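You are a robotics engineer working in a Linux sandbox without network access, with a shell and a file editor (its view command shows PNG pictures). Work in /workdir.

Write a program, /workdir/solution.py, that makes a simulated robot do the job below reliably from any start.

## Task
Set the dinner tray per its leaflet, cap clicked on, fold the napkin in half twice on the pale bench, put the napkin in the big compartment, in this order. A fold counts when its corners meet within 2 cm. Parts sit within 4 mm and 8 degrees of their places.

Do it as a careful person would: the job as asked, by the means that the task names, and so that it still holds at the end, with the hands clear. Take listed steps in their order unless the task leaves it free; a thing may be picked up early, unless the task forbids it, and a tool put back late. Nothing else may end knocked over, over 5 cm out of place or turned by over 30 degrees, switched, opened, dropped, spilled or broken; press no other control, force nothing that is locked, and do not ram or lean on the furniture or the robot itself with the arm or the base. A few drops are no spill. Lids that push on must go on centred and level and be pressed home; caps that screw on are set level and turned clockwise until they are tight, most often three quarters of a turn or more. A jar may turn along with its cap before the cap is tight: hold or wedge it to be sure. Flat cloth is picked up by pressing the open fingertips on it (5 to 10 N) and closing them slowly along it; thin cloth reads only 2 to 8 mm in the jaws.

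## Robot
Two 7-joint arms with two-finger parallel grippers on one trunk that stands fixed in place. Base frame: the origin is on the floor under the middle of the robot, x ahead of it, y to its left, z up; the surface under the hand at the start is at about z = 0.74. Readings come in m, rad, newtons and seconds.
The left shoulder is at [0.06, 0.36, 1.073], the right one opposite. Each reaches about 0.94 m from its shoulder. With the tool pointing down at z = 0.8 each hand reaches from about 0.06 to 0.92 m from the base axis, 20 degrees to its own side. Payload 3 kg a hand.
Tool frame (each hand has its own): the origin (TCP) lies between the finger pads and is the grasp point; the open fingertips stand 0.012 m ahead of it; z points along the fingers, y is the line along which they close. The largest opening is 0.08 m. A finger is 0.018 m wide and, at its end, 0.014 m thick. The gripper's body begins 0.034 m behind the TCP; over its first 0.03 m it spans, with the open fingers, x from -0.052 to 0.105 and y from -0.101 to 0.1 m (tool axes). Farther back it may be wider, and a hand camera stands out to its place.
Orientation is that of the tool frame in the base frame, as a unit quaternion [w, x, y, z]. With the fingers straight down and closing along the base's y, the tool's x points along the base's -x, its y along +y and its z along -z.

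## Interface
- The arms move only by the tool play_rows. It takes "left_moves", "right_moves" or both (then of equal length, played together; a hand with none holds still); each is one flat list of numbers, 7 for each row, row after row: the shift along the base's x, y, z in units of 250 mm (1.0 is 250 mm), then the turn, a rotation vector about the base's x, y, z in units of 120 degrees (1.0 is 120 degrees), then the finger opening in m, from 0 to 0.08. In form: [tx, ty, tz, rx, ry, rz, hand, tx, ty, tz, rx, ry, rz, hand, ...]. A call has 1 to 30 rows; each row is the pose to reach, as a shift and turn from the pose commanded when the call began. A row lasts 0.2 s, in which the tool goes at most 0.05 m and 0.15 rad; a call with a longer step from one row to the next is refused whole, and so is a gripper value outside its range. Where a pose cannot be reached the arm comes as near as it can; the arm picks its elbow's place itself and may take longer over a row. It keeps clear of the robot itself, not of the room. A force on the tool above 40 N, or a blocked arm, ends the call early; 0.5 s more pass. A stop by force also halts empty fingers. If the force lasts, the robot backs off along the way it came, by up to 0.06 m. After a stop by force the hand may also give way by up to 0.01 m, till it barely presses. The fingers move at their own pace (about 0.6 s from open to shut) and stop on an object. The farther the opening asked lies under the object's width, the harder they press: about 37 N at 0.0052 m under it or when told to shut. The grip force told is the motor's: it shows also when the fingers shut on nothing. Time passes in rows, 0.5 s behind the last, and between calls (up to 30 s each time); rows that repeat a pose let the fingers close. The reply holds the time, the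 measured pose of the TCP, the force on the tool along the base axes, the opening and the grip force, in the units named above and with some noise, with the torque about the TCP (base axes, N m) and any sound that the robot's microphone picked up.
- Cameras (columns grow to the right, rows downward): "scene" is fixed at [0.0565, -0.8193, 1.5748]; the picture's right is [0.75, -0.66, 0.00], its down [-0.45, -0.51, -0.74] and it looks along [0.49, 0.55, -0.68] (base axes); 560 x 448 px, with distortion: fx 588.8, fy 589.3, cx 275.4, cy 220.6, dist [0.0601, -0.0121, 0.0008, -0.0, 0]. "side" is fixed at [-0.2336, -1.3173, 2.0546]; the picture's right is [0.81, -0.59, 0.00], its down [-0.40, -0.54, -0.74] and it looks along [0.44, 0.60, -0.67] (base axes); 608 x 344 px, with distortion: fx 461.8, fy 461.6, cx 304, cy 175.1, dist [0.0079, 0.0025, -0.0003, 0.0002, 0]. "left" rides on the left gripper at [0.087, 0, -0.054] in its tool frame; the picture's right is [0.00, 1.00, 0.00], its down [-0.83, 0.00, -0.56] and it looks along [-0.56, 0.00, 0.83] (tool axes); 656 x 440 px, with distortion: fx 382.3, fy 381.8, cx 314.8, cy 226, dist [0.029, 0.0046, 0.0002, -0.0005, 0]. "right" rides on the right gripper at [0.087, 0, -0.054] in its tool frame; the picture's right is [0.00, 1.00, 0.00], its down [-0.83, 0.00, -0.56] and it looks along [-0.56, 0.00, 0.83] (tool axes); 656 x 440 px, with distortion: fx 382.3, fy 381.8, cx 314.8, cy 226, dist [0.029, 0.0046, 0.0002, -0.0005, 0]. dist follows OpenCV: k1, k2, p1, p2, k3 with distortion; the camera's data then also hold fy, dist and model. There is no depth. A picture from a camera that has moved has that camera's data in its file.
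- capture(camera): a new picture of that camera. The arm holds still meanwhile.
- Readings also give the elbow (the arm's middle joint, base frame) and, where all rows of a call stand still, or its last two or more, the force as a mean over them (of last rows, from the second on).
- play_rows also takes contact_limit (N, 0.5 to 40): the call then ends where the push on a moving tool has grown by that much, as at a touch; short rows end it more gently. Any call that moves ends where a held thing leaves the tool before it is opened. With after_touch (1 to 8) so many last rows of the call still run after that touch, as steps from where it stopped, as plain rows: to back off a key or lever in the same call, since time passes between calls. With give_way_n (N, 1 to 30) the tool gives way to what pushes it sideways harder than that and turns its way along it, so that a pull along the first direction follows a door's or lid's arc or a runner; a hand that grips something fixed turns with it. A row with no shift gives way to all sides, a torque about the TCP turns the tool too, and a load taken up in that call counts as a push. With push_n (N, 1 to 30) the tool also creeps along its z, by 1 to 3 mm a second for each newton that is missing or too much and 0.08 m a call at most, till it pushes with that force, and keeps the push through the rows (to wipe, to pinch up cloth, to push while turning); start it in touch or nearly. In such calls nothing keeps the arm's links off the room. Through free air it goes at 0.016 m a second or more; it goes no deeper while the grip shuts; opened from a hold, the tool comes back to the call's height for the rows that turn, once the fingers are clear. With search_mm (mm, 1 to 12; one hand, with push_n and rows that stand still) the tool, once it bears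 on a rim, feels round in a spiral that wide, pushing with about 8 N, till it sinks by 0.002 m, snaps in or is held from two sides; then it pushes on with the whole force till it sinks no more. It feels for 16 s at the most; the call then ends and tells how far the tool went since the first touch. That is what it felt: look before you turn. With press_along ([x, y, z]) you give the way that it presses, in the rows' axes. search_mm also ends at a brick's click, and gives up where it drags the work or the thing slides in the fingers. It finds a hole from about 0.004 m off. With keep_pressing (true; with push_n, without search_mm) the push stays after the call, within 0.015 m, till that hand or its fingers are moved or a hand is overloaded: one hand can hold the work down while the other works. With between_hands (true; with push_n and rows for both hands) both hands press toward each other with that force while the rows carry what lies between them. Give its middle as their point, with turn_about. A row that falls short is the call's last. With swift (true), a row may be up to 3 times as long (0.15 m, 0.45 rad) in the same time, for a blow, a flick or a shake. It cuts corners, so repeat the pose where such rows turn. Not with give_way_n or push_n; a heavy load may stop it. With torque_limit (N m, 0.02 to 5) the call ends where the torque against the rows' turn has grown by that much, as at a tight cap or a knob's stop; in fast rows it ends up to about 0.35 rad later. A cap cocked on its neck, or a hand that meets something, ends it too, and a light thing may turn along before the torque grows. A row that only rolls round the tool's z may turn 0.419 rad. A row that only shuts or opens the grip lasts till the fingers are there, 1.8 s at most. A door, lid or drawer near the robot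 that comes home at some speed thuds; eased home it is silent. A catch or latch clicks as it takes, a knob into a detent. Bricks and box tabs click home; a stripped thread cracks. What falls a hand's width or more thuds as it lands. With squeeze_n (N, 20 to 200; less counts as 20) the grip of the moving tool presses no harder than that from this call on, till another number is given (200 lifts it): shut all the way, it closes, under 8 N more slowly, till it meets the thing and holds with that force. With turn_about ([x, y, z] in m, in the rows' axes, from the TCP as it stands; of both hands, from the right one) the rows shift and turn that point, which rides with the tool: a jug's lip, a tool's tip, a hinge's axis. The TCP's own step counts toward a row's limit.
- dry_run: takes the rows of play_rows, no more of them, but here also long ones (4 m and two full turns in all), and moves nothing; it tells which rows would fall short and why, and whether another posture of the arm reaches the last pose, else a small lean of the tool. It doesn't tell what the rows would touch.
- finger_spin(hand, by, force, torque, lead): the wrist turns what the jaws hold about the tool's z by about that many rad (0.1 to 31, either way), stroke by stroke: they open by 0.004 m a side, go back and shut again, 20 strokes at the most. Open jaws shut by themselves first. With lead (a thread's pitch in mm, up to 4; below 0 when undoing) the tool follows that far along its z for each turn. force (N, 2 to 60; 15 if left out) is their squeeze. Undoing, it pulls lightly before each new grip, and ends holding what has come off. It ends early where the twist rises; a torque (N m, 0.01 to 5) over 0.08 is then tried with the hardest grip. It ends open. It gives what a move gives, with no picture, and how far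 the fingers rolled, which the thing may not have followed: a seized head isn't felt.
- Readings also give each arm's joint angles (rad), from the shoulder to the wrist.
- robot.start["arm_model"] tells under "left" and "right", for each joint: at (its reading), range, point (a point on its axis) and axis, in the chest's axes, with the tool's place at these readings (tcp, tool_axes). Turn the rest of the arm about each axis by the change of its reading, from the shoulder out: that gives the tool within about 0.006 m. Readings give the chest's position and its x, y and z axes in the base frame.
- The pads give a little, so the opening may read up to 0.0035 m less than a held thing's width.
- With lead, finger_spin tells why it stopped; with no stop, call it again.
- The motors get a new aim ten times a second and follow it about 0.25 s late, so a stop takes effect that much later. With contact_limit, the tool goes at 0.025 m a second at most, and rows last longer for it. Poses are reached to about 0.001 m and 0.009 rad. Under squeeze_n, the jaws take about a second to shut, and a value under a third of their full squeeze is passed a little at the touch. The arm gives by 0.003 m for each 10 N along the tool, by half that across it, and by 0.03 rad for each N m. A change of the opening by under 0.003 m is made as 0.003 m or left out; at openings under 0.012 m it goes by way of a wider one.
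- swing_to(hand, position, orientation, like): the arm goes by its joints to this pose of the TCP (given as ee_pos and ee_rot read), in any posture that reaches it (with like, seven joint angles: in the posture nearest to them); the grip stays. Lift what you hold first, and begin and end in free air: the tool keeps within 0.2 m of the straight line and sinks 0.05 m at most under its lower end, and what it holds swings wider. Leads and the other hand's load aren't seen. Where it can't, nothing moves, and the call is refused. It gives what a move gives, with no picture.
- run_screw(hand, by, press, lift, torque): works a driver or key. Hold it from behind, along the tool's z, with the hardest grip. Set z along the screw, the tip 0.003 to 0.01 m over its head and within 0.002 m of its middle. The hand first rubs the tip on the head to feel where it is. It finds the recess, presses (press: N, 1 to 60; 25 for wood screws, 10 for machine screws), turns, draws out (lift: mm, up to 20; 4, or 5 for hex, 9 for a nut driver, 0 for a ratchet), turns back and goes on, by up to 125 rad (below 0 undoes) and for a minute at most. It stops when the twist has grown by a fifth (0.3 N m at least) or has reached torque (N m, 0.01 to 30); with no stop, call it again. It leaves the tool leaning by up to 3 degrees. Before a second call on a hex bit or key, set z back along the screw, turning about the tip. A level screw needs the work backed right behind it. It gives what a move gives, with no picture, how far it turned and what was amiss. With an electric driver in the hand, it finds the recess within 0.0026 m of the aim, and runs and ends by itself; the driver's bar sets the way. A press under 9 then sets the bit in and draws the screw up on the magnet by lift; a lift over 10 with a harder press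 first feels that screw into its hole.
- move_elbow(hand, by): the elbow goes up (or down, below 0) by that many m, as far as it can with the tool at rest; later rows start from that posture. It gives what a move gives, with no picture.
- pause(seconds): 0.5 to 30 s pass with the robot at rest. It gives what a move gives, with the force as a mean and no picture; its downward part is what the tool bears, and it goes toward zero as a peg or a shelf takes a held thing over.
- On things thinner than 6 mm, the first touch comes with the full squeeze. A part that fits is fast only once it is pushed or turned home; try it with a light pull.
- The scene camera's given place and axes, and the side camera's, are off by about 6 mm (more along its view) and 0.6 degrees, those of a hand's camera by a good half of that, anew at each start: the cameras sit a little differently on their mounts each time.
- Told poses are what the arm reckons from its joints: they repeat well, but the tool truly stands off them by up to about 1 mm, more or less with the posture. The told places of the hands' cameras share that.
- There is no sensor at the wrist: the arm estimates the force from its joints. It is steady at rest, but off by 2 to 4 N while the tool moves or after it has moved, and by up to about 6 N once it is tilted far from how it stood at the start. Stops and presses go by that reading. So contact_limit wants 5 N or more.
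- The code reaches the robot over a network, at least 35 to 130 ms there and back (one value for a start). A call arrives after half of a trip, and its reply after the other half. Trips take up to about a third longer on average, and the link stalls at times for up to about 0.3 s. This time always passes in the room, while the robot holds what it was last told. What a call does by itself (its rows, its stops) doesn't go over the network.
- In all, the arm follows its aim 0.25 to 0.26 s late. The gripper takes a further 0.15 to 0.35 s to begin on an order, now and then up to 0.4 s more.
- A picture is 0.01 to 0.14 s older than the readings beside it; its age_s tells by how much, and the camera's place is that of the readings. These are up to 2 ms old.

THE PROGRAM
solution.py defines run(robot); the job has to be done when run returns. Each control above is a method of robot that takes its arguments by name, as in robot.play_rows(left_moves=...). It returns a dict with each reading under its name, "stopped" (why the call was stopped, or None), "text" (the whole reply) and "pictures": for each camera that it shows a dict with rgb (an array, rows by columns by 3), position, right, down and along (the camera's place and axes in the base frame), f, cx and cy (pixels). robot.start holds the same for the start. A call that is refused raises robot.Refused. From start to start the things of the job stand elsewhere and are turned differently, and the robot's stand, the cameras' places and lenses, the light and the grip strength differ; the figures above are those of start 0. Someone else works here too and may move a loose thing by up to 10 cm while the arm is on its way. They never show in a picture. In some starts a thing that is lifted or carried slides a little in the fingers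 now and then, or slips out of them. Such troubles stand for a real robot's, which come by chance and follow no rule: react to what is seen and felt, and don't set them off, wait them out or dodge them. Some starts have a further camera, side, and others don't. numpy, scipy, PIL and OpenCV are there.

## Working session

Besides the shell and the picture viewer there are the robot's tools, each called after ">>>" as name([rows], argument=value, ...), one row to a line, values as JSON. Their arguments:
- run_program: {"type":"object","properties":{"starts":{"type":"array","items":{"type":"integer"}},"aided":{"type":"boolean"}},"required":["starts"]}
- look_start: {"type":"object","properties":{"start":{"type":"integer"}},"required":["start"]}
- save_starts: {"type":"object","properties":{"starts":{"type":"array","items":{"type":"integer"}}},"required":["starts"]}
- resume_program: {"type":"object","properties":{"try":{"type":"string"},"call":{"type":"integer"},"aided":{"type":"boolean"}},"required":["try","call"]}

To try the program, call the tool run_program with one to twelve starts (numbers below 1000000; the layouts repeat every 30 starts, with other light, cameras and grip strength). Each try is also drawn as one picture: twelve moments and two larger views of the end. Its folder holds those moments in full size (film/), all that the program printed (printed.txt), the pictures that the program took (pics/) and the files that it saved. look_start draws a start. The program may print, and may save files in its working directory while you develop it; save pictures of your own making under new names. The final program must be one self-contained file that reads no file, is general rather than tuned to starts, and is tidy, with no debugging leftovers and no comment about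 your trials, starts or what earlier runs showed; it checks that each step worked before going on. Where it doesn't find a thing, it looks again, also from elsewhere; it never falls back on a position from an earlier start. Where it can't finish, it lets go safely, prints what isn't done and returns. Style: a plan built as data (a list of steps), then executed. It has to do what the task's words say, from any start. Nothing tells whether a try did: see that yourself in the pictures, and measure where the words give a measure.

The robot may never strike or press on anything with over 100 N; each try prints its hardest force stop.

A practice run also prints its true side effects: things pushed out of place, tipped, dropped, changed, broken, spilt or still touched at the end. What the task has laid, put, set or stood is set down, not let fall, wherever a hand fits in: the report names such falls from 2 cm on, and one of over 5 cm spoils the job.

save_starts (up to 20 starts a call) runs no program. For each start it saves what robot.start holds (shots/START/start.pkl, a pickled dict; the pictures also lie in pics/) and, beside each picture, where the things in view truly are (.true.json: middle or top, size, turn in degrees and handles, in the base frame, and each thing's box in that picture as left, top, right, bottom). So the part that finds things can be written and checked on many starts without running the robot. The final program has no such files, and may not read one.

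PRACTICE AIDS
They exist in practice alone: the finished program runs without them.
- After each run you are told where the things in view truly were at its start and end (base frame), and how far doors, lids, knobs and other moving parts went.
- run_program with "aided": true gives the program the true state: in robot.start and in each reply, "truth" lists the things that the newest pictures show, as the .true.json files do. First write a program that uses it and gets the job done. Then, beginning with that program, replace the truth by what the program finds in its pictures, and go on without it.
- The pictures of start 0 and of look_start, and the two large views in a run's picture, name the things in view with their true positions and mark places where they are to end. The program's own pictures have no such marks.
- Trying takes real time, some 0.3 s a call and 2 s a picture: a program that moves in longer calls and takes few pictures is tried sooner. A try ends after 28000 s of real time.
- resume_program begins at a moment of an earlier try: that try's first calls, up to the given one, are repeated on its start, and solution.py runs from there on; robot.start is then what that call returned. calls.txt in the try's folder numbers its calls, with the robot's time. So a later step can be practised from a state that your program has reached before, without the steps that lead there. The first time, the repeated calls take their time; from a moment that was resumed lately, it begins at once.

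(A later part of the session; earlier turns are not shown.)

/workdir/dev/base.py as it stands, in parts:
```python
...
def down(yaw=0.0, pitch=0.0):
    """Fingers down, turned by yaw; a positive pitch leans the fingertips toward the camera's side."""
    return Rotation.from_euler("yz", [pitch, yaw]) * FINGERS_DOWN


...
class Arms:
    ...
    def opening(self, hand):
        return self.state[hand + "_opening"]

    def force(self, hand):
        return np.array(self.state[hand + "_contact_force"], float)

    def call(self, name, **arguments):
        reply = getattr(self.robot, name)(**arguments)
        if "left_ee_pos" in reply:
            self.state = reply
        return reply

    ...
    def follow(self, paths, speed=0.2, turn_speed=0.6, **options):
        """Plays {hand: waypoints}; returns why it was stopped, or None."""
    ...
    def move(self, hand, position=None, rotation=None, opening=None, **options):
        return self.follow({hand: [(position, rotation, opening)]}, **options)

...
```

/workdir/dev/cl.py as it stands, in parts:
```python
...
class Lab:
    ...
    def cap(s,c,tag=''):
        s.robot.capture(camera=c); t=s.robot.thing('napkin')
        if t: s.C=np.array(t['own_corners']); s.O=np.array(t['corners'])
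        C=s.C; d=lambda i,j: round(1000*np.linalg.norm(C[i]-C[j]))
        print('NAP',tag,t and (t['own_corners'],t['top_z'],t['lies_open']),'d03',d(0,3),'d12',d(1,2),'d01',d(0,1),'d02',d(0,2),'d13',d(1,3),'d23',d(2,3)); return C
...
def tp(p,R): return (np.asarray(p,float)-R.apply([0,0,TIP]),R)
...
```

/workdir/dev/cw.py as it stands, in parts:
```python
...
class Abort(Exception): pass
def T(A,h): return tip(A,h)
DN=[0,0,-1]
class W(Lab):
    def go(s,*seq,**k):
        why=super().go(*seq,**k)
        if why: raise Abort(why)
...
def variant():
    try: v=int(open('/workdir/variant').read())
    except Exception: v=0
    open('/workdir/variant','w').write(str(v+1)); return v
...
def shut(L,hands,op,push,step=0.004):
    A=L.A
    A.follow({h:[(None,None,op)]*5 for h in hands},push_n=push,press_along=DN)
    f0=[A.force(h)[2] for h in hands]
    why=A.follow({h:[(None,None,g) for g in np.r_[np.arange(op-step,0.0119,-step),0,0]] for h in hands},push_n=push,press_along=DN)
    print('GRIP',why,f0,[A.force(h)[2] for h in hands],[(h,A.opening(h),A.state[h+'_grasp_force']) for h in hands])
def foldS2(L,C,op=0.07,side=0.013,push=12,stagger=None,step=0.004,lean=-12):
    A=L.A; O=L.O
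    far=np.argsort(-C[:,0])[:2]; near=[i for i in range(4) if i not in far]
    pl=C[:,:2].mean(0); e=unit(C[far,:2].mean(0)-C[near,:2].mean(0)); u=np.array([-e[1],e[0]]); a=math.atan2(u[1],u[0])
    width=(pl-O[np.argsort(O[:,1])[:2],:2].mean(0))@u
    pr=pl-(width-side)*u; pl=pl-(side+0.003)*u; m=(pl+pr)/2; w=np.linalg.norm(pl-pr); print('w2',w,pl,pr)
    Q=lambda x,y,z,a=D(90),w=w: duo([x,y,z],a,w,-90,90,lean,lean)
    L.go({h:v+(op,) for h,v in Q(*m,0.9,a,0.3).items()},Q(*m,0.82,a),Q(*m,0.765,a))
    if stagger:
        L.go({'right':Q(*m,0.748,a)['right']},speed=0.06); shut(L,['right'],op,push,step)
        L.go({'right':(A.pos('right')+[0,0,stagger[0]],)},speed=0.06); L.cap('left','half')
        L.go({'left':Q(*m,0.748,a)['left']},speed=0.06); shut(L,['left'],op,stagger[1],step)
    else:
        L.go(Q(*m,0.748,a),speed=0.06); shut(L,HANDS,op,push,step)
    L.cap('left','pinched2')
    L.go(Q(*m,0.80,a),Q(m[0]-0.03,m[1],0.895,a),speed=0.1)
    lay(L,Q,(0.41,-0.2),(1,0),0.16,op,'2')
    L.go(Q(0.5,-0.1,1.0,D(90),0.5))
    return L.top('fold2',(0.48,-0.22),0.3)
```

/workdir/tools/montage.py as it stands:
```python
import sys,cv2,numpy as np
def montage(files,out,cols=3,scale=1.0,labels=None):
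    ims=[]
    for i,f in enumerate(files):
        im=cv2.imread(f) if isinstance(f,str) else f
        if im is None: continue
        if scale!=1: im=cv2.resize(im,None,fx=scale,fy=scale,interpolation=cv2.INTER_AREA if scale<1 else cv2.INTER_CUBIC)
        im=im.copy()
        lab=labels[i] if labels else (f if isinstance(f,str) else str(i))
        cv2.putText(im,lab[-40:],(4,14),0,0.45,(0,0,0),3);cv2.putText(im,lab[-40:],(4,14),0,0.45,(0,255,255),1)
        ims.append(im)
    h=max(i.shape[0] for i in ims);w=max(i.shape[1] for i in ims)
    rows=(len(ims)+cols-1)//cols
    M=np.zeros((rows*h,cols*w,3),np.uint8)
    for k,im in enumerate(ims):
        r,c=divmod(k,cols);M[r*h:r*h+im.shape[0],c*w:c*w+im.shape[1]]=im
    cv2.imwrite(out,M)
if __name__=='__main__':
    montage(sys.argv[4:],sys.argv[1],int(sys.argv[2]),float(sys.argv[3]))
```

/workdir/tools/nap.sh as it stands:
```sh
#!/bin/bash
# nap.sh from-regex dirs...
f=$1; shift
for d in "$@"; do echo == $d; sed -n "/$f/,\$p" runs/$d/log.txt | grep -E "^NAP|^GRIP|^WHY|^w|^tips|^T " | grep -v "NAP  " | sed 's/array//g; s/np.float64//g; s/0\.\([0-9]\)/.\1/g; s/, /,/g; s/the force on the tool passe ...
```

View /workdir/view/a.png

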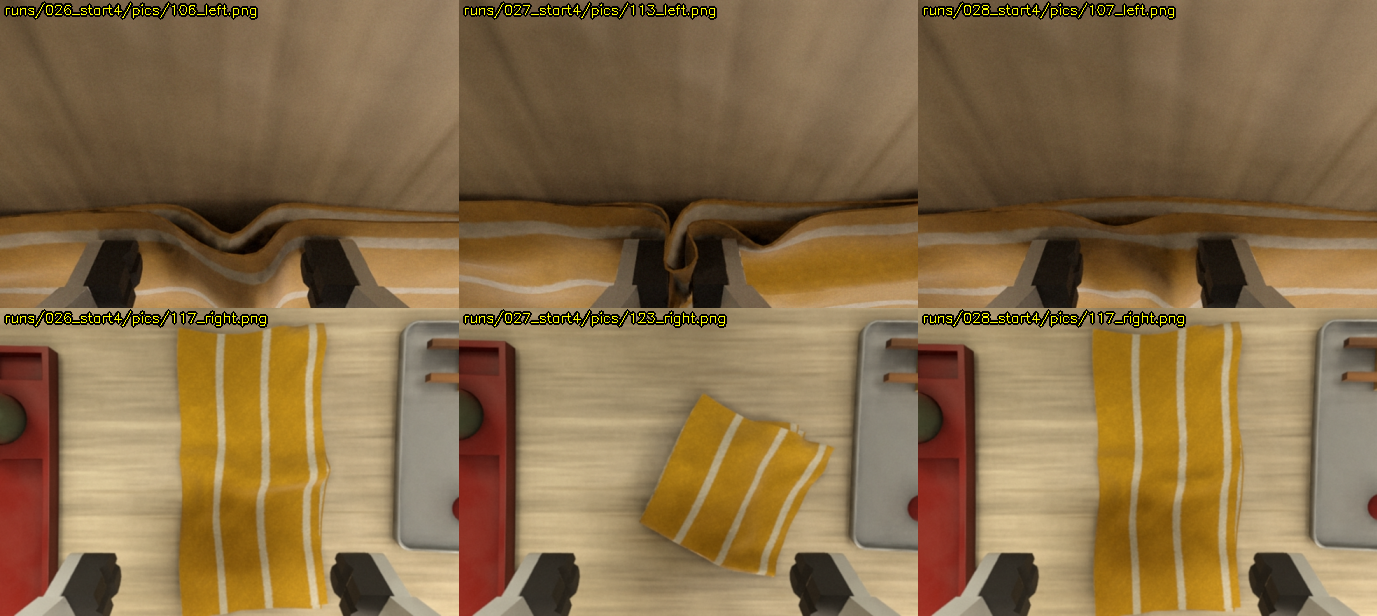

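```bash
cd /workdir; cat > solution.py <<'E'
import sys; sys.path.insert(0,'/workdir/dev')
from cw import *
def run(robot):
    L=W(robot); A=L.A; L.robot.verbose=False; h='right'
    for xy,yaw,pit,el in [((0.477,-0.255),90,-12,0),((0.477,-0.255),0,0,0),((0.55,-0.255),90,0,0),((0.477,-0.15),90,-12,0),((0.477,-0.255),90,-12,-0.1),((0.62,-0.255),90,0,0)]:
        R=down(D(yaw),D(pit))
        A.follow({h:[tp(at(xy,0.80),R)+(0.06,)]})
        if el: A.call('move_elbow',hand=h,by=el)
        A.follow({h:[tp(at(xy,0.746),R)]})
        print('T ---',xy,yaw,pit,el,A.state['right_joint angles'],A.state['right_elbow'])
        A.move(h,*tp(at(xy,0.735),R),speed=0.01,contact_limit=6)
        o=[(round(T(A,h)[2]*1000,1),A.force(h)[2])]
        for k in range(5):
            why=A.follow({h:[(A.pos(h)-[0,0,0.0007],)]}); f=A.force(h)[2]
            A.call('pause',seconds=1); o.append((f,A.force(h)[2],'STOP' if why or A.state['stopped'] else ''))
        print('T steps',o)
        A.follow({h:[(A.pos(h)+[0,0,0.01],)]}); A.follow({h:[tp(at(xy,0.744),R)]})
        o=[]
        for k in range(4):
            why=A.follow({h:[(None,)]*4},push_n=10,press_along=DN); o.append((A.force(h)[2],'STOP' if why else ''))
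        print('T push',o)
        A.follow({h:[(A.pos(h)+[0,0,0.05],)]})
E
```

```text
(no output)
```

>>> run_program(starts=[4])

```text
start 4: the program ran to its end; ended at 159 s after 121 calls; force stops 0; side effects: none; picture: runs/029_start4/film.png
truly, at the start (base frame, m): tea cup middle [0.45, 0.169, 0.78], turned -92.0 degrees; dipping dish middle [0.447, 0.087, 0.757], turned -92.0 degrees; vinegar flask middle [0.444, 0.012, 0.779], turned -92.0 degrees; tea cup lid middle [0.526, 0.127, 0.758], turned -92.0 degrees; walnut chopstick middle [0.358, 0.093, 0.759], turned -92.0 degrees; walnut chopstick middle [0.392, 0.091, 0.759], turned -92.0 degrees; flask cap middle [0.523, 0.037, 0.754], turned -92.0 degrees; napkin middle [0.672, 0.264, 0.757], its own corners [[0.613, 0.327, 0.741], [0.594, 0.187, 0.741], [0.751, 0.198, 0.741], [0.734, 0.344, 0.741]], 25% lying open; pale bench top [0.696, -0.25, 0.74], turned -90.0 degrees; big compartment top [0.576, -0.525, 0.745], turned -90.0 degrees; grey prep tray middle [0.45, 0.089, 0.748], turned -92.0 degrees; dinner tray leaflet middle [0.847, -0.306, 0.873], turned -97.0 degrees; dinner tray middle [0.521, -0.525, 0.748], turned -90.0 degrees; bamboo peg middle [0.509, 0.525, 0.791], turned -90.0 degrees; bamboo peg middle [0.465, 0.525, 0.791], turned -90.0 degrees; bamboo peg middle [0.553, 0.525, 0.791], turned -90.0 degrees
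truly, at the end (base frame, m): tea cup middle [0.45, 0.169, 0.78], turned -92.0 degrees; dipping dish middle [0.447, 0.087, 0.757], turned -92.0 degrees; vinegar flask middle [0.444, 0.012, 0.779], turned -92.0 degrees; tea cup lid middle [0.526, 0.127, 0.758], turned -92.0 degrees; walnut chopstick middle [0.358, 0.093, 0.759], turned -92.0 degrees; walnut chopstick middle [0.392, 0.091, 0.759], turned -92.0 degrees; flask cap middle [0.523, 0.037, 0.754], turned -92.0 degrees; napkin middle [0.672, 0.264, 0.757], its own corners [[0.613, 0.327, 0.741], [0.594, 0.187, 0.741], [0.751, 0.198, 0.741], [0.734, 0.344, 0.741]], 25% lying open; pale bench top [0.696, -0.25, 0.74], turned -90.0 degrees; big compartment top [0.576, -0.525, 0.745], turned -90.0 degrees; dinner tray leaflet middle [0.847, -0.306, 0.873], turned -97.0 degrees; dinner tray middle [0.521, -0.525, 0.748], turned -90.0 degrees; grey prep tray middle [0.45, 0.089, 0.748], turned -92.0 degrees; bamboo peg middle [0.509, 0.525, 0.791], turned -90.0 degrees; bamboo peg middle [0.465, 0.525, 0.791], turned -90.0 degrees; bamboo peg middle [0.553, 0.525, 0.791], turned -90.0 degrees
```

```bash
cd /workdir; tools/nap.sh "T " 029_start4
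```

```text
== 029_start4
T --- .477,-.255 90 -12 0 [.035,.417,.234,2.552,.7,.171,-2.014] [.261,-.3339,1.3288]
T steps [742.3,-.5,1.9,2.2,'',2.2,2.1,'',5.5,5.3,'',7.8,8.0,'',8.2,8.0,'']
T push [7.9,'',1.6,'',1.5,'',1.6,'']
T --- .477,-.255 0 0 0 [.606,.428,-.25,2.557,.532,.194,-.152] [.2391,-.2611,1.327]
T steps [74.4,3.5,5.9,5.8,'',5.8,5.9,'',8.8,8.9,'',11.8,11.9,'',11.9,11.8,'']
T push [1.0,'',1.1,'',1.1,'',1.1,'']
T --- .55,-.255 90 0 0 [.314,.508,-.082,2.347,.131,.293,-1.45] [.2759,-.2972,1.3089]
T steps [74.6,1.0,1.7,2.4,'',2.5,2.5,'',5.0,5.0,'',7.8,7.6,'',9.6,1.0,'']
T push [9.5,'',9.5,'',9.4,'',9.4,'']
T --- .477,-.15 90 -12 0 [.185,.471,.283,2.482,.496,.14,-1.634] [.2661,-.2981,1.319]
T steps [742.4,.3,2.4,2.4,'',2.6,2.5,'',5.3,5.2,'',7.1,7.4,'',7.4,7.4,'']
T push [11.1,'',8.3,'',8.5,'',11.2,'']
T --- .477,-.255 90 -12 -.1 [-1.08,.909,.977,2.466,-1.344,.529,-.559] [.251,-.573,1.2311]
T steps [742.5,.9,3.4,3.5,'',3.4,3.4,'',6.7,6.6,'',9.5,9.4,'',9.5,9.4,'']
T push [9.4,'',12.2,'',9.4,'',12.4,'']
T --- .62,-.255 90 0 0 [-.756,.991,.929,2.011,-1.176,.81,-.674] [.318,-.5121,1.204]
T steps [74.7,1.3,3.6,4.0,'',3.8,3.9,'',6.5,6.4,'',8.8,9.1,'',9.0,9.0,'']
T push [9.1,'',9.3,'',9.3,'',9.3,'']
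```

```bash
cd /workdir
python3 - <<'E'
s=open('/workdir/dev/cw.py').read()
s=s.replace('''    A.follow({h:[(None,None,op)]*5 for h in hands},push_n=push,press_along=DN)
    f0=[A.force(h)[2] for h in hands]
    why=A.follow({h:[(None,None,g) for g in np.r_[np.arange(op-step,0.0119,-step),0,0]] for h in hands},push_n=push,press_along=DN)
    print('GRIP',why,f0,[A.force(h)[2] for h in hands],[(h,A.opening(h),A.state[h+'_grasp_force']) for h in hands])
''','''    why=A.follow({h:[(None,None,g) for g in np.r_[[op]*6,np.arange(op-step,0.0119,-step),0,0]] for h in hands},push_n=push,press_along=DN)
    print('GRIP',why,[A.force(h)[2] for h in hands],[(h,A.opening(h),A.state[h+'_grasp_force'],A.state[h+'_joint angles'][5]) for h in hands])
    if why: raise Abort(why)
''')
s=s.replace('''    L.go({h:v+(op,) for h,v in Q(*m,0.9,a,0.3).items()},Q(*m,0.82,a),Q(*m,0.765,a))
''','''    L.go({h:v+(op,) for h,v in Q(*m,0.9,a,0.3).items()}); A.call('move_elbow',hand='right',by=-0.1)
    L.go(Q(*m,0.82,a),Q(*m,0.765,a))
''')
open('/workdir/dev/cw.py','w').write(s)
E
echo 0 > variant; cat > solution.py <<'E'
import sys; sys.path.insert(0,'/workdir/dev')
from cw import *
def run(robot):
    L=W(robot); v=variant()
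    try:
        C=L.cap('right','s')
        C=foldS2(L,C,**[dict(),dict(stagger=(0.02,6)),dict(op=0.05,push=15),dict(op=0.05,stagger=(0.035,8))][v])
        print('T fold2 at call',L.robot.n)
    except Abort as e: print('WHY abort',e)
E
```

```text
(no output)
```

>>> resume_program(try="025_start4", call=75, aided=true)

```text
start 4: the program ran to its end; ended at 163 s after 4 calls; force stops 0; side effects: none; picture: runs/030_start4/film.png
truly, at the start (base frame, m): tea cup middle [0.45, 0.169, 0.78], turned -92.0 degrees; dipping dish middle [0.447, 0.087, 0.757], turned -92.0 degrees; vinegar flask middle [0.444, 0.012, 0.779], turned -92.0 degrees; tea cup lid middle [0.526, 0.127, 0.758], turned -92.0 degrees; walnut chopstick middle [0.358, 0.093, 0.759], turned -92.0 degrees; walnut chopstick middle [0.392, 0.091, 0.759], turned -92.0 degrees; flask cap middle [0.523, 0.037, 0.754], turned -92.0 degrees; napkin middle [0.672, 0.264, 0.757], its own corners [[0.613, 0.327, 0.741], [0.594, 0.187, 0.741], [0.751, 0.198, 0.741], [0.734, 0.344, 0.741]], 25% lying open; pale bench top [0.696, -0.25, 0.74], turned -90.0 degrees; big compartment top [0.576, -0.525, 0.745], turned -90.0 degrees; grey prep tray middle [0.45, 0.089, 0.748], turned -92.0 degrees; dinner tray leaflet middle [0.847, -0.306, 0.873], turned -97.0 degrees; dinner tray middle [0.521, -0.525, 0.748], turned -90.0 degrees; bamboo peg middle [0.509, 0.525, 0.791], turned -90.0 degrees; bamboo peg middle [0.465, 0.525, 0.791], turned -90.0 degrees; bamboo peg middle [0.553, 0.525, 0.791], turned -90.0 degrees
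truly, at the end (base frame, m): tea cup middle [0.428, -0.45, 0.781], turned -92.0 degrees; dipping dish middle [0.428, -0.525, 0.758], turned -52.0 degrees; vinegar flask middle [0.429, -0.6, 0.78], turned -47.0 degrees; tea cup lid middle [0.428, -0.45, 0.825], turned -122.0 degrees; walnut chopstick middle [0.358, 0.093, 0.759], turned -92.0 degrees; walnut chopstick middle [0.392, 0.091, 0.759], turned -92.0 degrees; flask cap middle [0.523, 0.037, 0.754], turned -92.0 degrees; napkin middle [0.48, -0.188, 0.743], its own corners [[0.314, -0.112, 0.741], [0.321, -0.12, 0.741], [0.638, -0.118, 0.741], [0.633, -0.112, 0.742]], 51% lying open; pale bench top [0.696, -0.25, 0.74], turned -90.0 degrees; big compartment top [0.576, -0.525, 0.745], turned -90.0 degrees; grey prep tray middle [0.45, 0.089, 0.748], turned -92.0 degrees; dinner tray middle [0.521, -0.525, 0.748], turned -90.0 degrees; dinner tray leaflet middle [0.847, -0.306, 0.873], turned -97.0 degrees
```

>>> resume_program(try="025_start4", call=75, aided=true)

```text
start 4: the program ran to its end; ended at 164 s after 4 calls; force stops 0; side effects: none; picture: runs/031_start4/film.png
truly, at the start (base frame, m): tea cup middle [0.45, 0.169, 0.78], turned -92.0 degrees; dipping dish middle [0.447, 0.087, 0.757], turned -92.0 degrees; vinegar flask middle [0.444, 0.012, 0.779], turned -92.0 degrees; tea cup lid middle [0.526, 0.127, 0.758], turned -92.0 degrees; walnut chopstick middle [0.358, 0.093, 0.759], turned -92.0 degrees; walnut chopstick middle [0.392, 0.091, 0.759], turned -92.0 degrees; flask cap middle [0.523, 0.037, 0.754], turned -92.0 degrees; napkin middle [0.672, 0.264, 0.757], its own corners [[0.613, 0.327, 0.741], [0.594, 0.187, 0.741], [0.751, 0.198, 0.741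], [0.734, 0.344, 0.741]], 25% lying open; pale bench top [0.696, -0.25, 0.74], turned -90.0 degrees; big compartment top [0.576, -0.525, 0.745], turned -90.0 degrees; grey prep tray middle [0.45, 0.089, 0.748], turned -92.0 degrees; dinner tray leaflet middle [0.847, -0.306, 0.873], turned -97.0 degrees; dinner tray middle [0.521, -0.525, 0.748], turned -90.0 degrees; bamboo peg middle [0.509, 0.525, 0.791], turned -90.0 degrees; bamboo peg middle [0.465, 0.525, 0.791], turned -90.0 degrees; bamboo peg middle [0.553, 0.525, 0.791], turned -90.0 degrees
truly, at the end (base frame, m): tea cup middle [0.428, -0.45, 0.781], turned -92.0 degrees; dipping dish middle [0.428, -0.525, 0.758], turned -52.0 degrees; vinegar flask middle [0.429, -0.6, 0.78], turned -47.0 degrees; tea cup lid middle [0.428, -0.45, 0.825], turned -122.0 degrees; walnut chopstick middle [0.358, 0.093, 0.759], turned -92.0 degrees; walnut chopstick middle [0.392, 0.091, 0.759], turned -92.0 degrees; flask cap middle [0.523, 0.037, 0.754], turned -92.0 degrees; napkin middle [0.48, -0.188, 0.743], its own corners [[0.314, -0.112, 0.741], [0.321, -0.12, 0.741], [0.638, -0.118, 0.741], [0.633, -0.112, 0.742]], 51% lying open; pale bench top [0.696, -0.25, 0.74], turned -90.0 degrees; big compartment top [0.576, -0.525, 0.745], turned -90.0 degrees; grey prep tray middle [0.45, 0.089, 0.748], turned -92.0 degrees; dinner tray middle [0.521, -0.525, 0.748], turned -90.0 degrees; dinner tray leaflet middle [0.847, -0.306, 0.873], turned -97.0 degrees
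```

```bash
cd /workdir; tools/nap.sh "w2" 030_start4 031_start4; grep -o "SHORT.*" runs/03[01]_start4/log.txt; python3 tools/montage.py view/a.png 4 0.6 $(for r in 030 031; do ls runs/${r}_start4/pics/*left.png | tail -1; done) $(for r in 030 031; do ls runs/${r}_start4/pics/*right.png | tail -1; done)
```

```text
== 030_start4
w2 .1235228307698781 [ .4766 -.1315] [ .4769 -.255 ]
WHY fell short
WHY abort fell short
== 031_start4
w2 .1235228307698781 [ .4766 -.1315] [ .4769 -.255 ]
WHY fell short
WHY abort fell short
runs/030_start4/log.txt:SHORT: row 4 (row 4: the arm would meet the other arm; short by 0.01 m and 0.0 rad)
runs/031_start4/log.txt:SHORT: row 5 (row 5: the arm would meet the other arm; short by 0.019 m and 0.0 rad)
ls: cannot access 'runs/030_start4/pics/*left.png': No such file or directory
ls: cannot access 'runs/031_start4/pics/*left.png': No such file or directory
```

View /workdir/view/a.png

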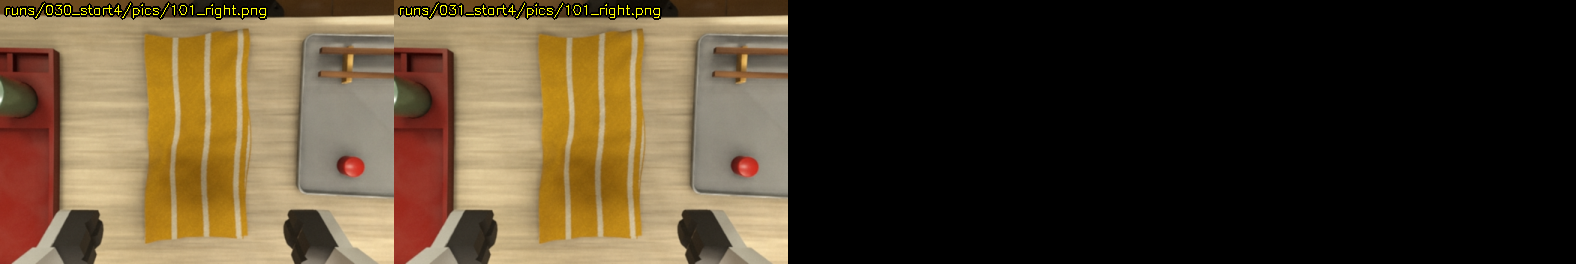

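```bash
cd /workdir; cat dev/base.py; cat dev/cl.py; cat dev/dbg.py
```

```text
import math

import cv2
import numpy as np
from scipy import ndimage
from scipy.optimize import least_squares
from scipy.spatial.transform import Rotation

HANDS = ("left", "right")
UP = np.array([0.0, 0.0, 1.0])
TIP = 0.012                 # the fingertips stand this far ahead of the TCP
WIDE = 0.08                 # the largest opening
ROW_TIME = 0.2
FINGERS_DOWN = Rotation.from_quat([0.0, 1.0, 0.0, 0.0])


class Failed(Exception):
    """A step that could not be done."""


def unit(v):
    v = np.asarray(v, float)
    return v / max(np.linalg.norm(v), 1e-12)


def heading(angle):
    return np.array([math.cos(angle), math.sin(angle)])


def wrap(angle, period=2 * math.pi):
    return (angle + period / 2) % period - period / 2


def at(xy, z):
    return np.array([xy[0], xy[1], z], float)


def down(yaw=0.0, pitch=0.0):
    """Fingers down, turned by yaw; a positive pitch leans the fingertips toward the camera's side."""
    return Rotation.from_euler("yz", [pitch, yaw]) * FINGERS_DOWN


# ---------------------------------------------------------------- arms

class Arms:
    """Moves both hands through waypoints (position, orientation, opening)."""

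    def __init__(self, robot):
        self.robot = robot
        self.state = robot.start
        self.grip = {hand: min(WIDE, robot.start[hand + "_opening"]) for hand in HANDS}

    def pos(self, hand):
        return np.array(self.state[hand + "_ee_pos"], float)

    def rot(self, hand):
        w, x, y, z = self.state[hand + "_ee_rot"]
        return Rotation.from_quat([x, y, z, w])

    def opening(self, hand):
        return self.state[hand + "_opening"]

    def force(self, hand):
        return np.array(self.state[hand + "_contact_force"], float)

    def call(self, name, **arguments):
        reply = getattr(self.robot, name)(**arguments)
        if "left_ee_pos" in reply:
            self.state = reply
        return reply

    def _rows(self, paths, speed, turn_speed):
        """Cuts the legs between waypoints into rows, the same number for both hands."""
        last = {h: (self.pos(h), self.rot(h), self.grip[h]) for h in paths}
        rows = {h: [] for h in paths}
        for leg in zip(*paths.values()):
            goals, count = {}, 1
            for hand, waypoint in zip(paths, leg):
                given = tuple(waypoint) + (None,) * (3 - len(waypoint))
                p, r, g = (old if new is None else new for old, new in zip(last[hand], given))
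                goals[hand] = (np.asarray(p, float), r, g)
                count = max(count, math.ceil(np.linalg.norm(p - last[hand][0]) / (speed * ROW_TIME)),
                            math.ceil((r * last[hand][1].inv()).magnitude() / (turn_speed * ROW_TIME)))
            for hand, (p, r, g) in goals.items():
                p0, r0, _ = last[hand]
                turn = (r * r0.inv()).as_rotvec()
                rows[hand] += [(p0 + (p - p0) * k / count, Rotation.from_rotvec(turn * k / count) * r0, g)
                               for k in range(1, count + 1)]
            last = goals
        return rows

    def _flat(self, hand, rows):
        p0, r0 = self.pos(hand), self.rot(hand)
        flat = []
        for p, r, g in rows:
            flat += [*((p - p0) / 0.25), *((r * r0.inv()).as_rotvec() / math.radians(120)), np.clip(g, 0, WIDE)]
        return [float(v) for v in flat]

    def follow(self, paths, speed=0.2, turn_speed=0.6, **options):
        """Plays {hand: waypoints}; returns why it was stopped, or None."""
        rows = self._rows(paths, speed, turn_speed)
        total = len(next(iter(rows.values())))
        size = math.ceil(total / math.ceil(total / 30))
        for first in range(0, total, size):
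            part = {h: r[first:first + size] for h, r in rows.items()}
            reply = self.call("play_rows", **{h + "_moves": self._flat(h, r) for h, r in part.items()}, **options)
            for hand, r in part.items():
                self.grip[hand] = r[-1][2]
            if reply["stopped"]:
                return reply["stopped"]
            if any(np.linalg.norm(self.pos(h) - r[-1][0]) > 0.015 or (self.rot(h) * r[-1][1].inv()).magnitude() > 0.08
                   for h, r in part.items()) and "push_n" not in options:
                return "fell short"
        return None

    def move(self, hand, position=None, rotation=None, opening=None, **options):
        return self.follow({hand: [(position, rotation, opening)]}, **options)

    def shift(self, hand, by, **options):
        return self.move(hand, self.pos(hand) + by, **options)


# ---------------------------------------------------------------- pictures

class View:
    """A picture with its camera."""

    def __init__(self, picture):
        self.rgb = np.asarray(picture["rgb"])
        self.origin = np.array(picture["position"], float)
        axes = np.array([picture["right"], picture["down"], picture["along"]], float).T
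        self.axes = Rotation.from_matrix(axes).as_matrix()
        self.f = np.array([picture["f"], picture.get("fy", picture["f"])], float)
        self.centre = np.array([picture["cx"], picture["cy"]], float)
        self.dist = np.array(picture.get("dist", np.zeros(5)), float)

    def project(self, points):
        q = (np.asarray(points, float) - self.origin) @ self.axes
        depth = np.maximum(q[..., 2], 1e-3)
        x, y = np.clip(q[..., 0] / depth, -1.6, 1.6), np.clip(q[..., 1] / depth, -1.6, 1.6)
        k1, k2, p1, p2, k3 = self.dist
        r2 = x * x + y * y
        radial = 1 + r2 * (k1 + r2 * (k2 + r2 * k3))
        u = x * radial + 2 * p1 * x * y + p2 * (r2 + 2 * x * x)
        v = y * radial + p1 * (r2 + 2 * y * y) + 2 * p2 * x * y
        return np.stack([u, v], -1) * self.f + self.centre

    def rays(self, pixels):
        matrix = np.array([[self.f[0], 0, self.centre[0]], [0, self.f[1], self.centre[1]], [0, 0, 1]])
        flat = cv2.undistortPoints(np.asarray(pixels, float).reshape(-1, 1, 2), matrix, self.dist).reshape(-1, 2)
        return np.column_stack([flat, np.ones(len(flat))]) @ self.axes.T

    def on_plane(self, pixels, z):
        rays = self.rays(pixels)
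        return self.origin + rays * ((z - self.origin[2]) / rays[:, 2])[:, None]
from dbg import *
class Lab:
    def __init__(s,robot):
        quiet(); s.robot=Spy(robot); s.A=Arms(s.robot)
        for h in HANDS:
            if s.A.grip[h]<0.011: s.A.grip[h]=0
    def cap(s,c,tag=''):
        s.robot.capture(camera=c); t=s.robot.thing('napkin')
        if t: s.C=np.array(t['own_corners']); s.O=np.array(t['corners'])
        C=s.C; d=lambda i,j: round(1000*np.linalg.norm(C[i]-C[j]))
        print('NAP',tag,t and (t['own_corners'],t['top_z'],t['lies_open']),'d03',d(0,3),'d12',d(1,2),'d01',d(0,1),'d02',d(0,2),'d13',d(1,3),'d23',d(2,3)); return C
    def go(s,*seq,**k):
        why=s.A.follow({h:[q[h] for q in seq] for h in seq[0]},**k)
        if why: print('WHY',why)
        return why
    def pinch(s,spots,op=0.04,push=7,step=0.004):
        A=s.A
        A.follow({h:[(at(xy,0.84),R,op),(at(xy,0.772),)] for h,(xy,R) in spots.items()})
        for h,(xy,R) in spots.items(): A.move(h,at(xy,0.745),speed=0.025,contact_limit=6)
        A.follow({h:[(None,None,g) for g in np.r_[op,np.arange(op,0.0119,-step),0,0]] for h in spots},push_n=push)
        print('GRIP',[(A.opening(h),A.state[h+'_grasp_force']) for h in spots])
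    def release(s,hands,op=0.04,push=4,step=0.006):
        A=s.A
        for h in hands: A.move(h,at(A.pos(h),0.745),speed=0.025,contact_limit=5)
        A.follow({h:[(None,None,g) for g in np.r_[0,np.arange(0.014,op,step),op,op]] for h in hands},push_n=push)
        A.follow({h:[(A.pos(h)+[0,0,0.02],),(A.pos(h)+[0,0,0.12],)] for h in hands},speed=0.1)
    def top(s,tag,xy=(0.5,-0.215),ht=0.36):
        if s.A.pos('left')[1]<0.1: s.A.move('left',[0.45,0.3,1.05],down(0))
        s.A.move('right',*look_pose(xy,ht),0.08); return s.cap('right',tag)
def tp(p,R): return (np.asarray(p,float)-R.apply([0,0,TIP]),R)
def pair(m,a,w,pl,pr):
    e=at(heading(a),0)*w/2; m=np.array(m,float)
    return {'left':tp(m+e,down(a-D(180),D(pl))),'right':tp(m-e,down(a,D(pr)))}
def tip(A,h): return A.pos(h)+A.rot(h).apply([0,0,TIP])
def pinch2(L,spots,op,push=7):
    A=L.A
    A.follow({h:[tp(at(xy,0.80),R)+(op,),tp(at(xy,0.762),R)] for h,(xy,R) in spots.items()})
    for h,(xy,R) in spots.items(): A.move(h,*tp(at(xy,0.735),R),speed=0.025,contact_limit=6)
    A.follow({h:[(None,None,op)]*2+[(None,None,0)]*2 for h in spots},push_n=push,press_along=[0,0,-1])
    print('GRIP',[(A.opening(h),A.state[h+'_grasp_force'],tip(A,h).round(4)) for h in spots])
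def letgo(L,hands,op):
    A=L.A
    A.follow({h:[(None,None,op),(A.pos(h)+[0,0,0.02],),(A.pos(h)+[0,0,0.12],)] for h in hands},speed=0.1)
import sys,time,json,os,pickle
sys.path.insert(0,'/workdir/dev'); sys.path.insert(0,'/workdir/tools')
import numpy as np, cv2
from base import *
np.set_printoptions(precision=4,suppress=True,linewidth=200)
class Spy:
    """logs calls"""
    def __init__(s,robot,verbose=True):
        s._r=robot; s.start=robot.start; s.Refused=robot.Refused; s.n=0; s.truth=robot.start.get('truth'); s.verbose=verbose; s.t0=time.time(); s.last=robot.start
    def __getattr__(s,name):
        f=getattr(s._r,name)
        def g(**k):
            t=time.time()
            try: r=f(**k)
            except s.Refused as e:
                print('  REFUSED',name,e); raise
            s.n+=1
            if r.get('truth'): s.truth=r['truth']
            if 'left_ee_pos' in r: s.last=r
            if s.verbose:
                opts={a:b for a,b in k.items() if not a.endswith('_moves')}
                msg=f"  #{s.n} {name} {opts} rt={time.time()-t:.1f}"
                if 'left_ee_pos' in r and name!='capture':
                    msg+=f" t={r['time']}"
                    for h in HANDS:
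                        if h+'_moves' in k or name!='play_rows':
                            msg+=f" | {h[0]}[{len(k.get(h+'_moves',[]))//7}] {r[h+'_ee_pos']} F{r[h+'_contact_force']} o={r[h+'_opening']} g={r[h+'_grasp_force']}"
                    extra=[l for l in r['text'].split('\n') if not l.startswith(('time','left_','right_','chest','left joints','right joints'))]
                    if extra: msg+=' || '+' / '.join(extra).replace('the force on the tool changed by as much as was asked; the commanded pose now lies on the row\'s line, as far along as the tool got','touch').replace('out of reach, approached as far as the arm can','SHORT')
                elif name=='dry_run': msg+=r['text'].replace('\n',' / ')
                print(msg,flush=True)
            return r
        return g
    def thing(s,name):
        for t in s.truth or []:
            if t['name']==name: return t
def topview(v,x0,x1,y0,y1,z,res=0.001):
    X,Y=np.meshgrid(np.arange(x1,x0,-res),np.arange(y1,y0,-res),indexing='ij')
    uv=v.project(np.stack([X,Y,0*X+z],-1)).astype(np.float32)
    return cv2.remap(v.rgb,uv[...,0],uv[...,1],cv2.INTER_LINEAR)
def load_view(path):
    d=json.load(open(path[:-4]+'.json')); d['rgb']=cv2.imread(path)[...,::-1].copy(); return View(d)
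D=math.radians
def start_no(): return int(os.getcwd().split('start')[-1].split('_')[0])
def look_pose(xy,height,yaw=0.0,pitch=D(34),z0=0.74):
    R=down(yaw,pitch)
    along=R.apply([-0.5626,0,0.8267])
    cam=at(xy,z0)-along*height/abs(along[2])
    return cam-R.apply([0.087,0,-0.054]),R
import builtins
def quiet():
    f=open('log.txt','w')
    def p(*a,**k):
        k.pop('flush',None); _print(*a,file=f,flush=True,**k)
    builtins.print=p
_print=builtins.print
def pinch(A,spots,opening=0.04,push=7):
    """spots: hand->(xy,R)"""
    A.follow({h:[(at(xy,0.82),R,opening),(at(xy,0.762),)] for h,(xy,R) in spots.items()})
    for h,(xy,R) in spots.items():
        A.move(h,at(xy,0.745),speed=0.02,contact_limit=6)
    A.follow({h:[(None,None,0)]*2 for h in spots},push_n=push)
```

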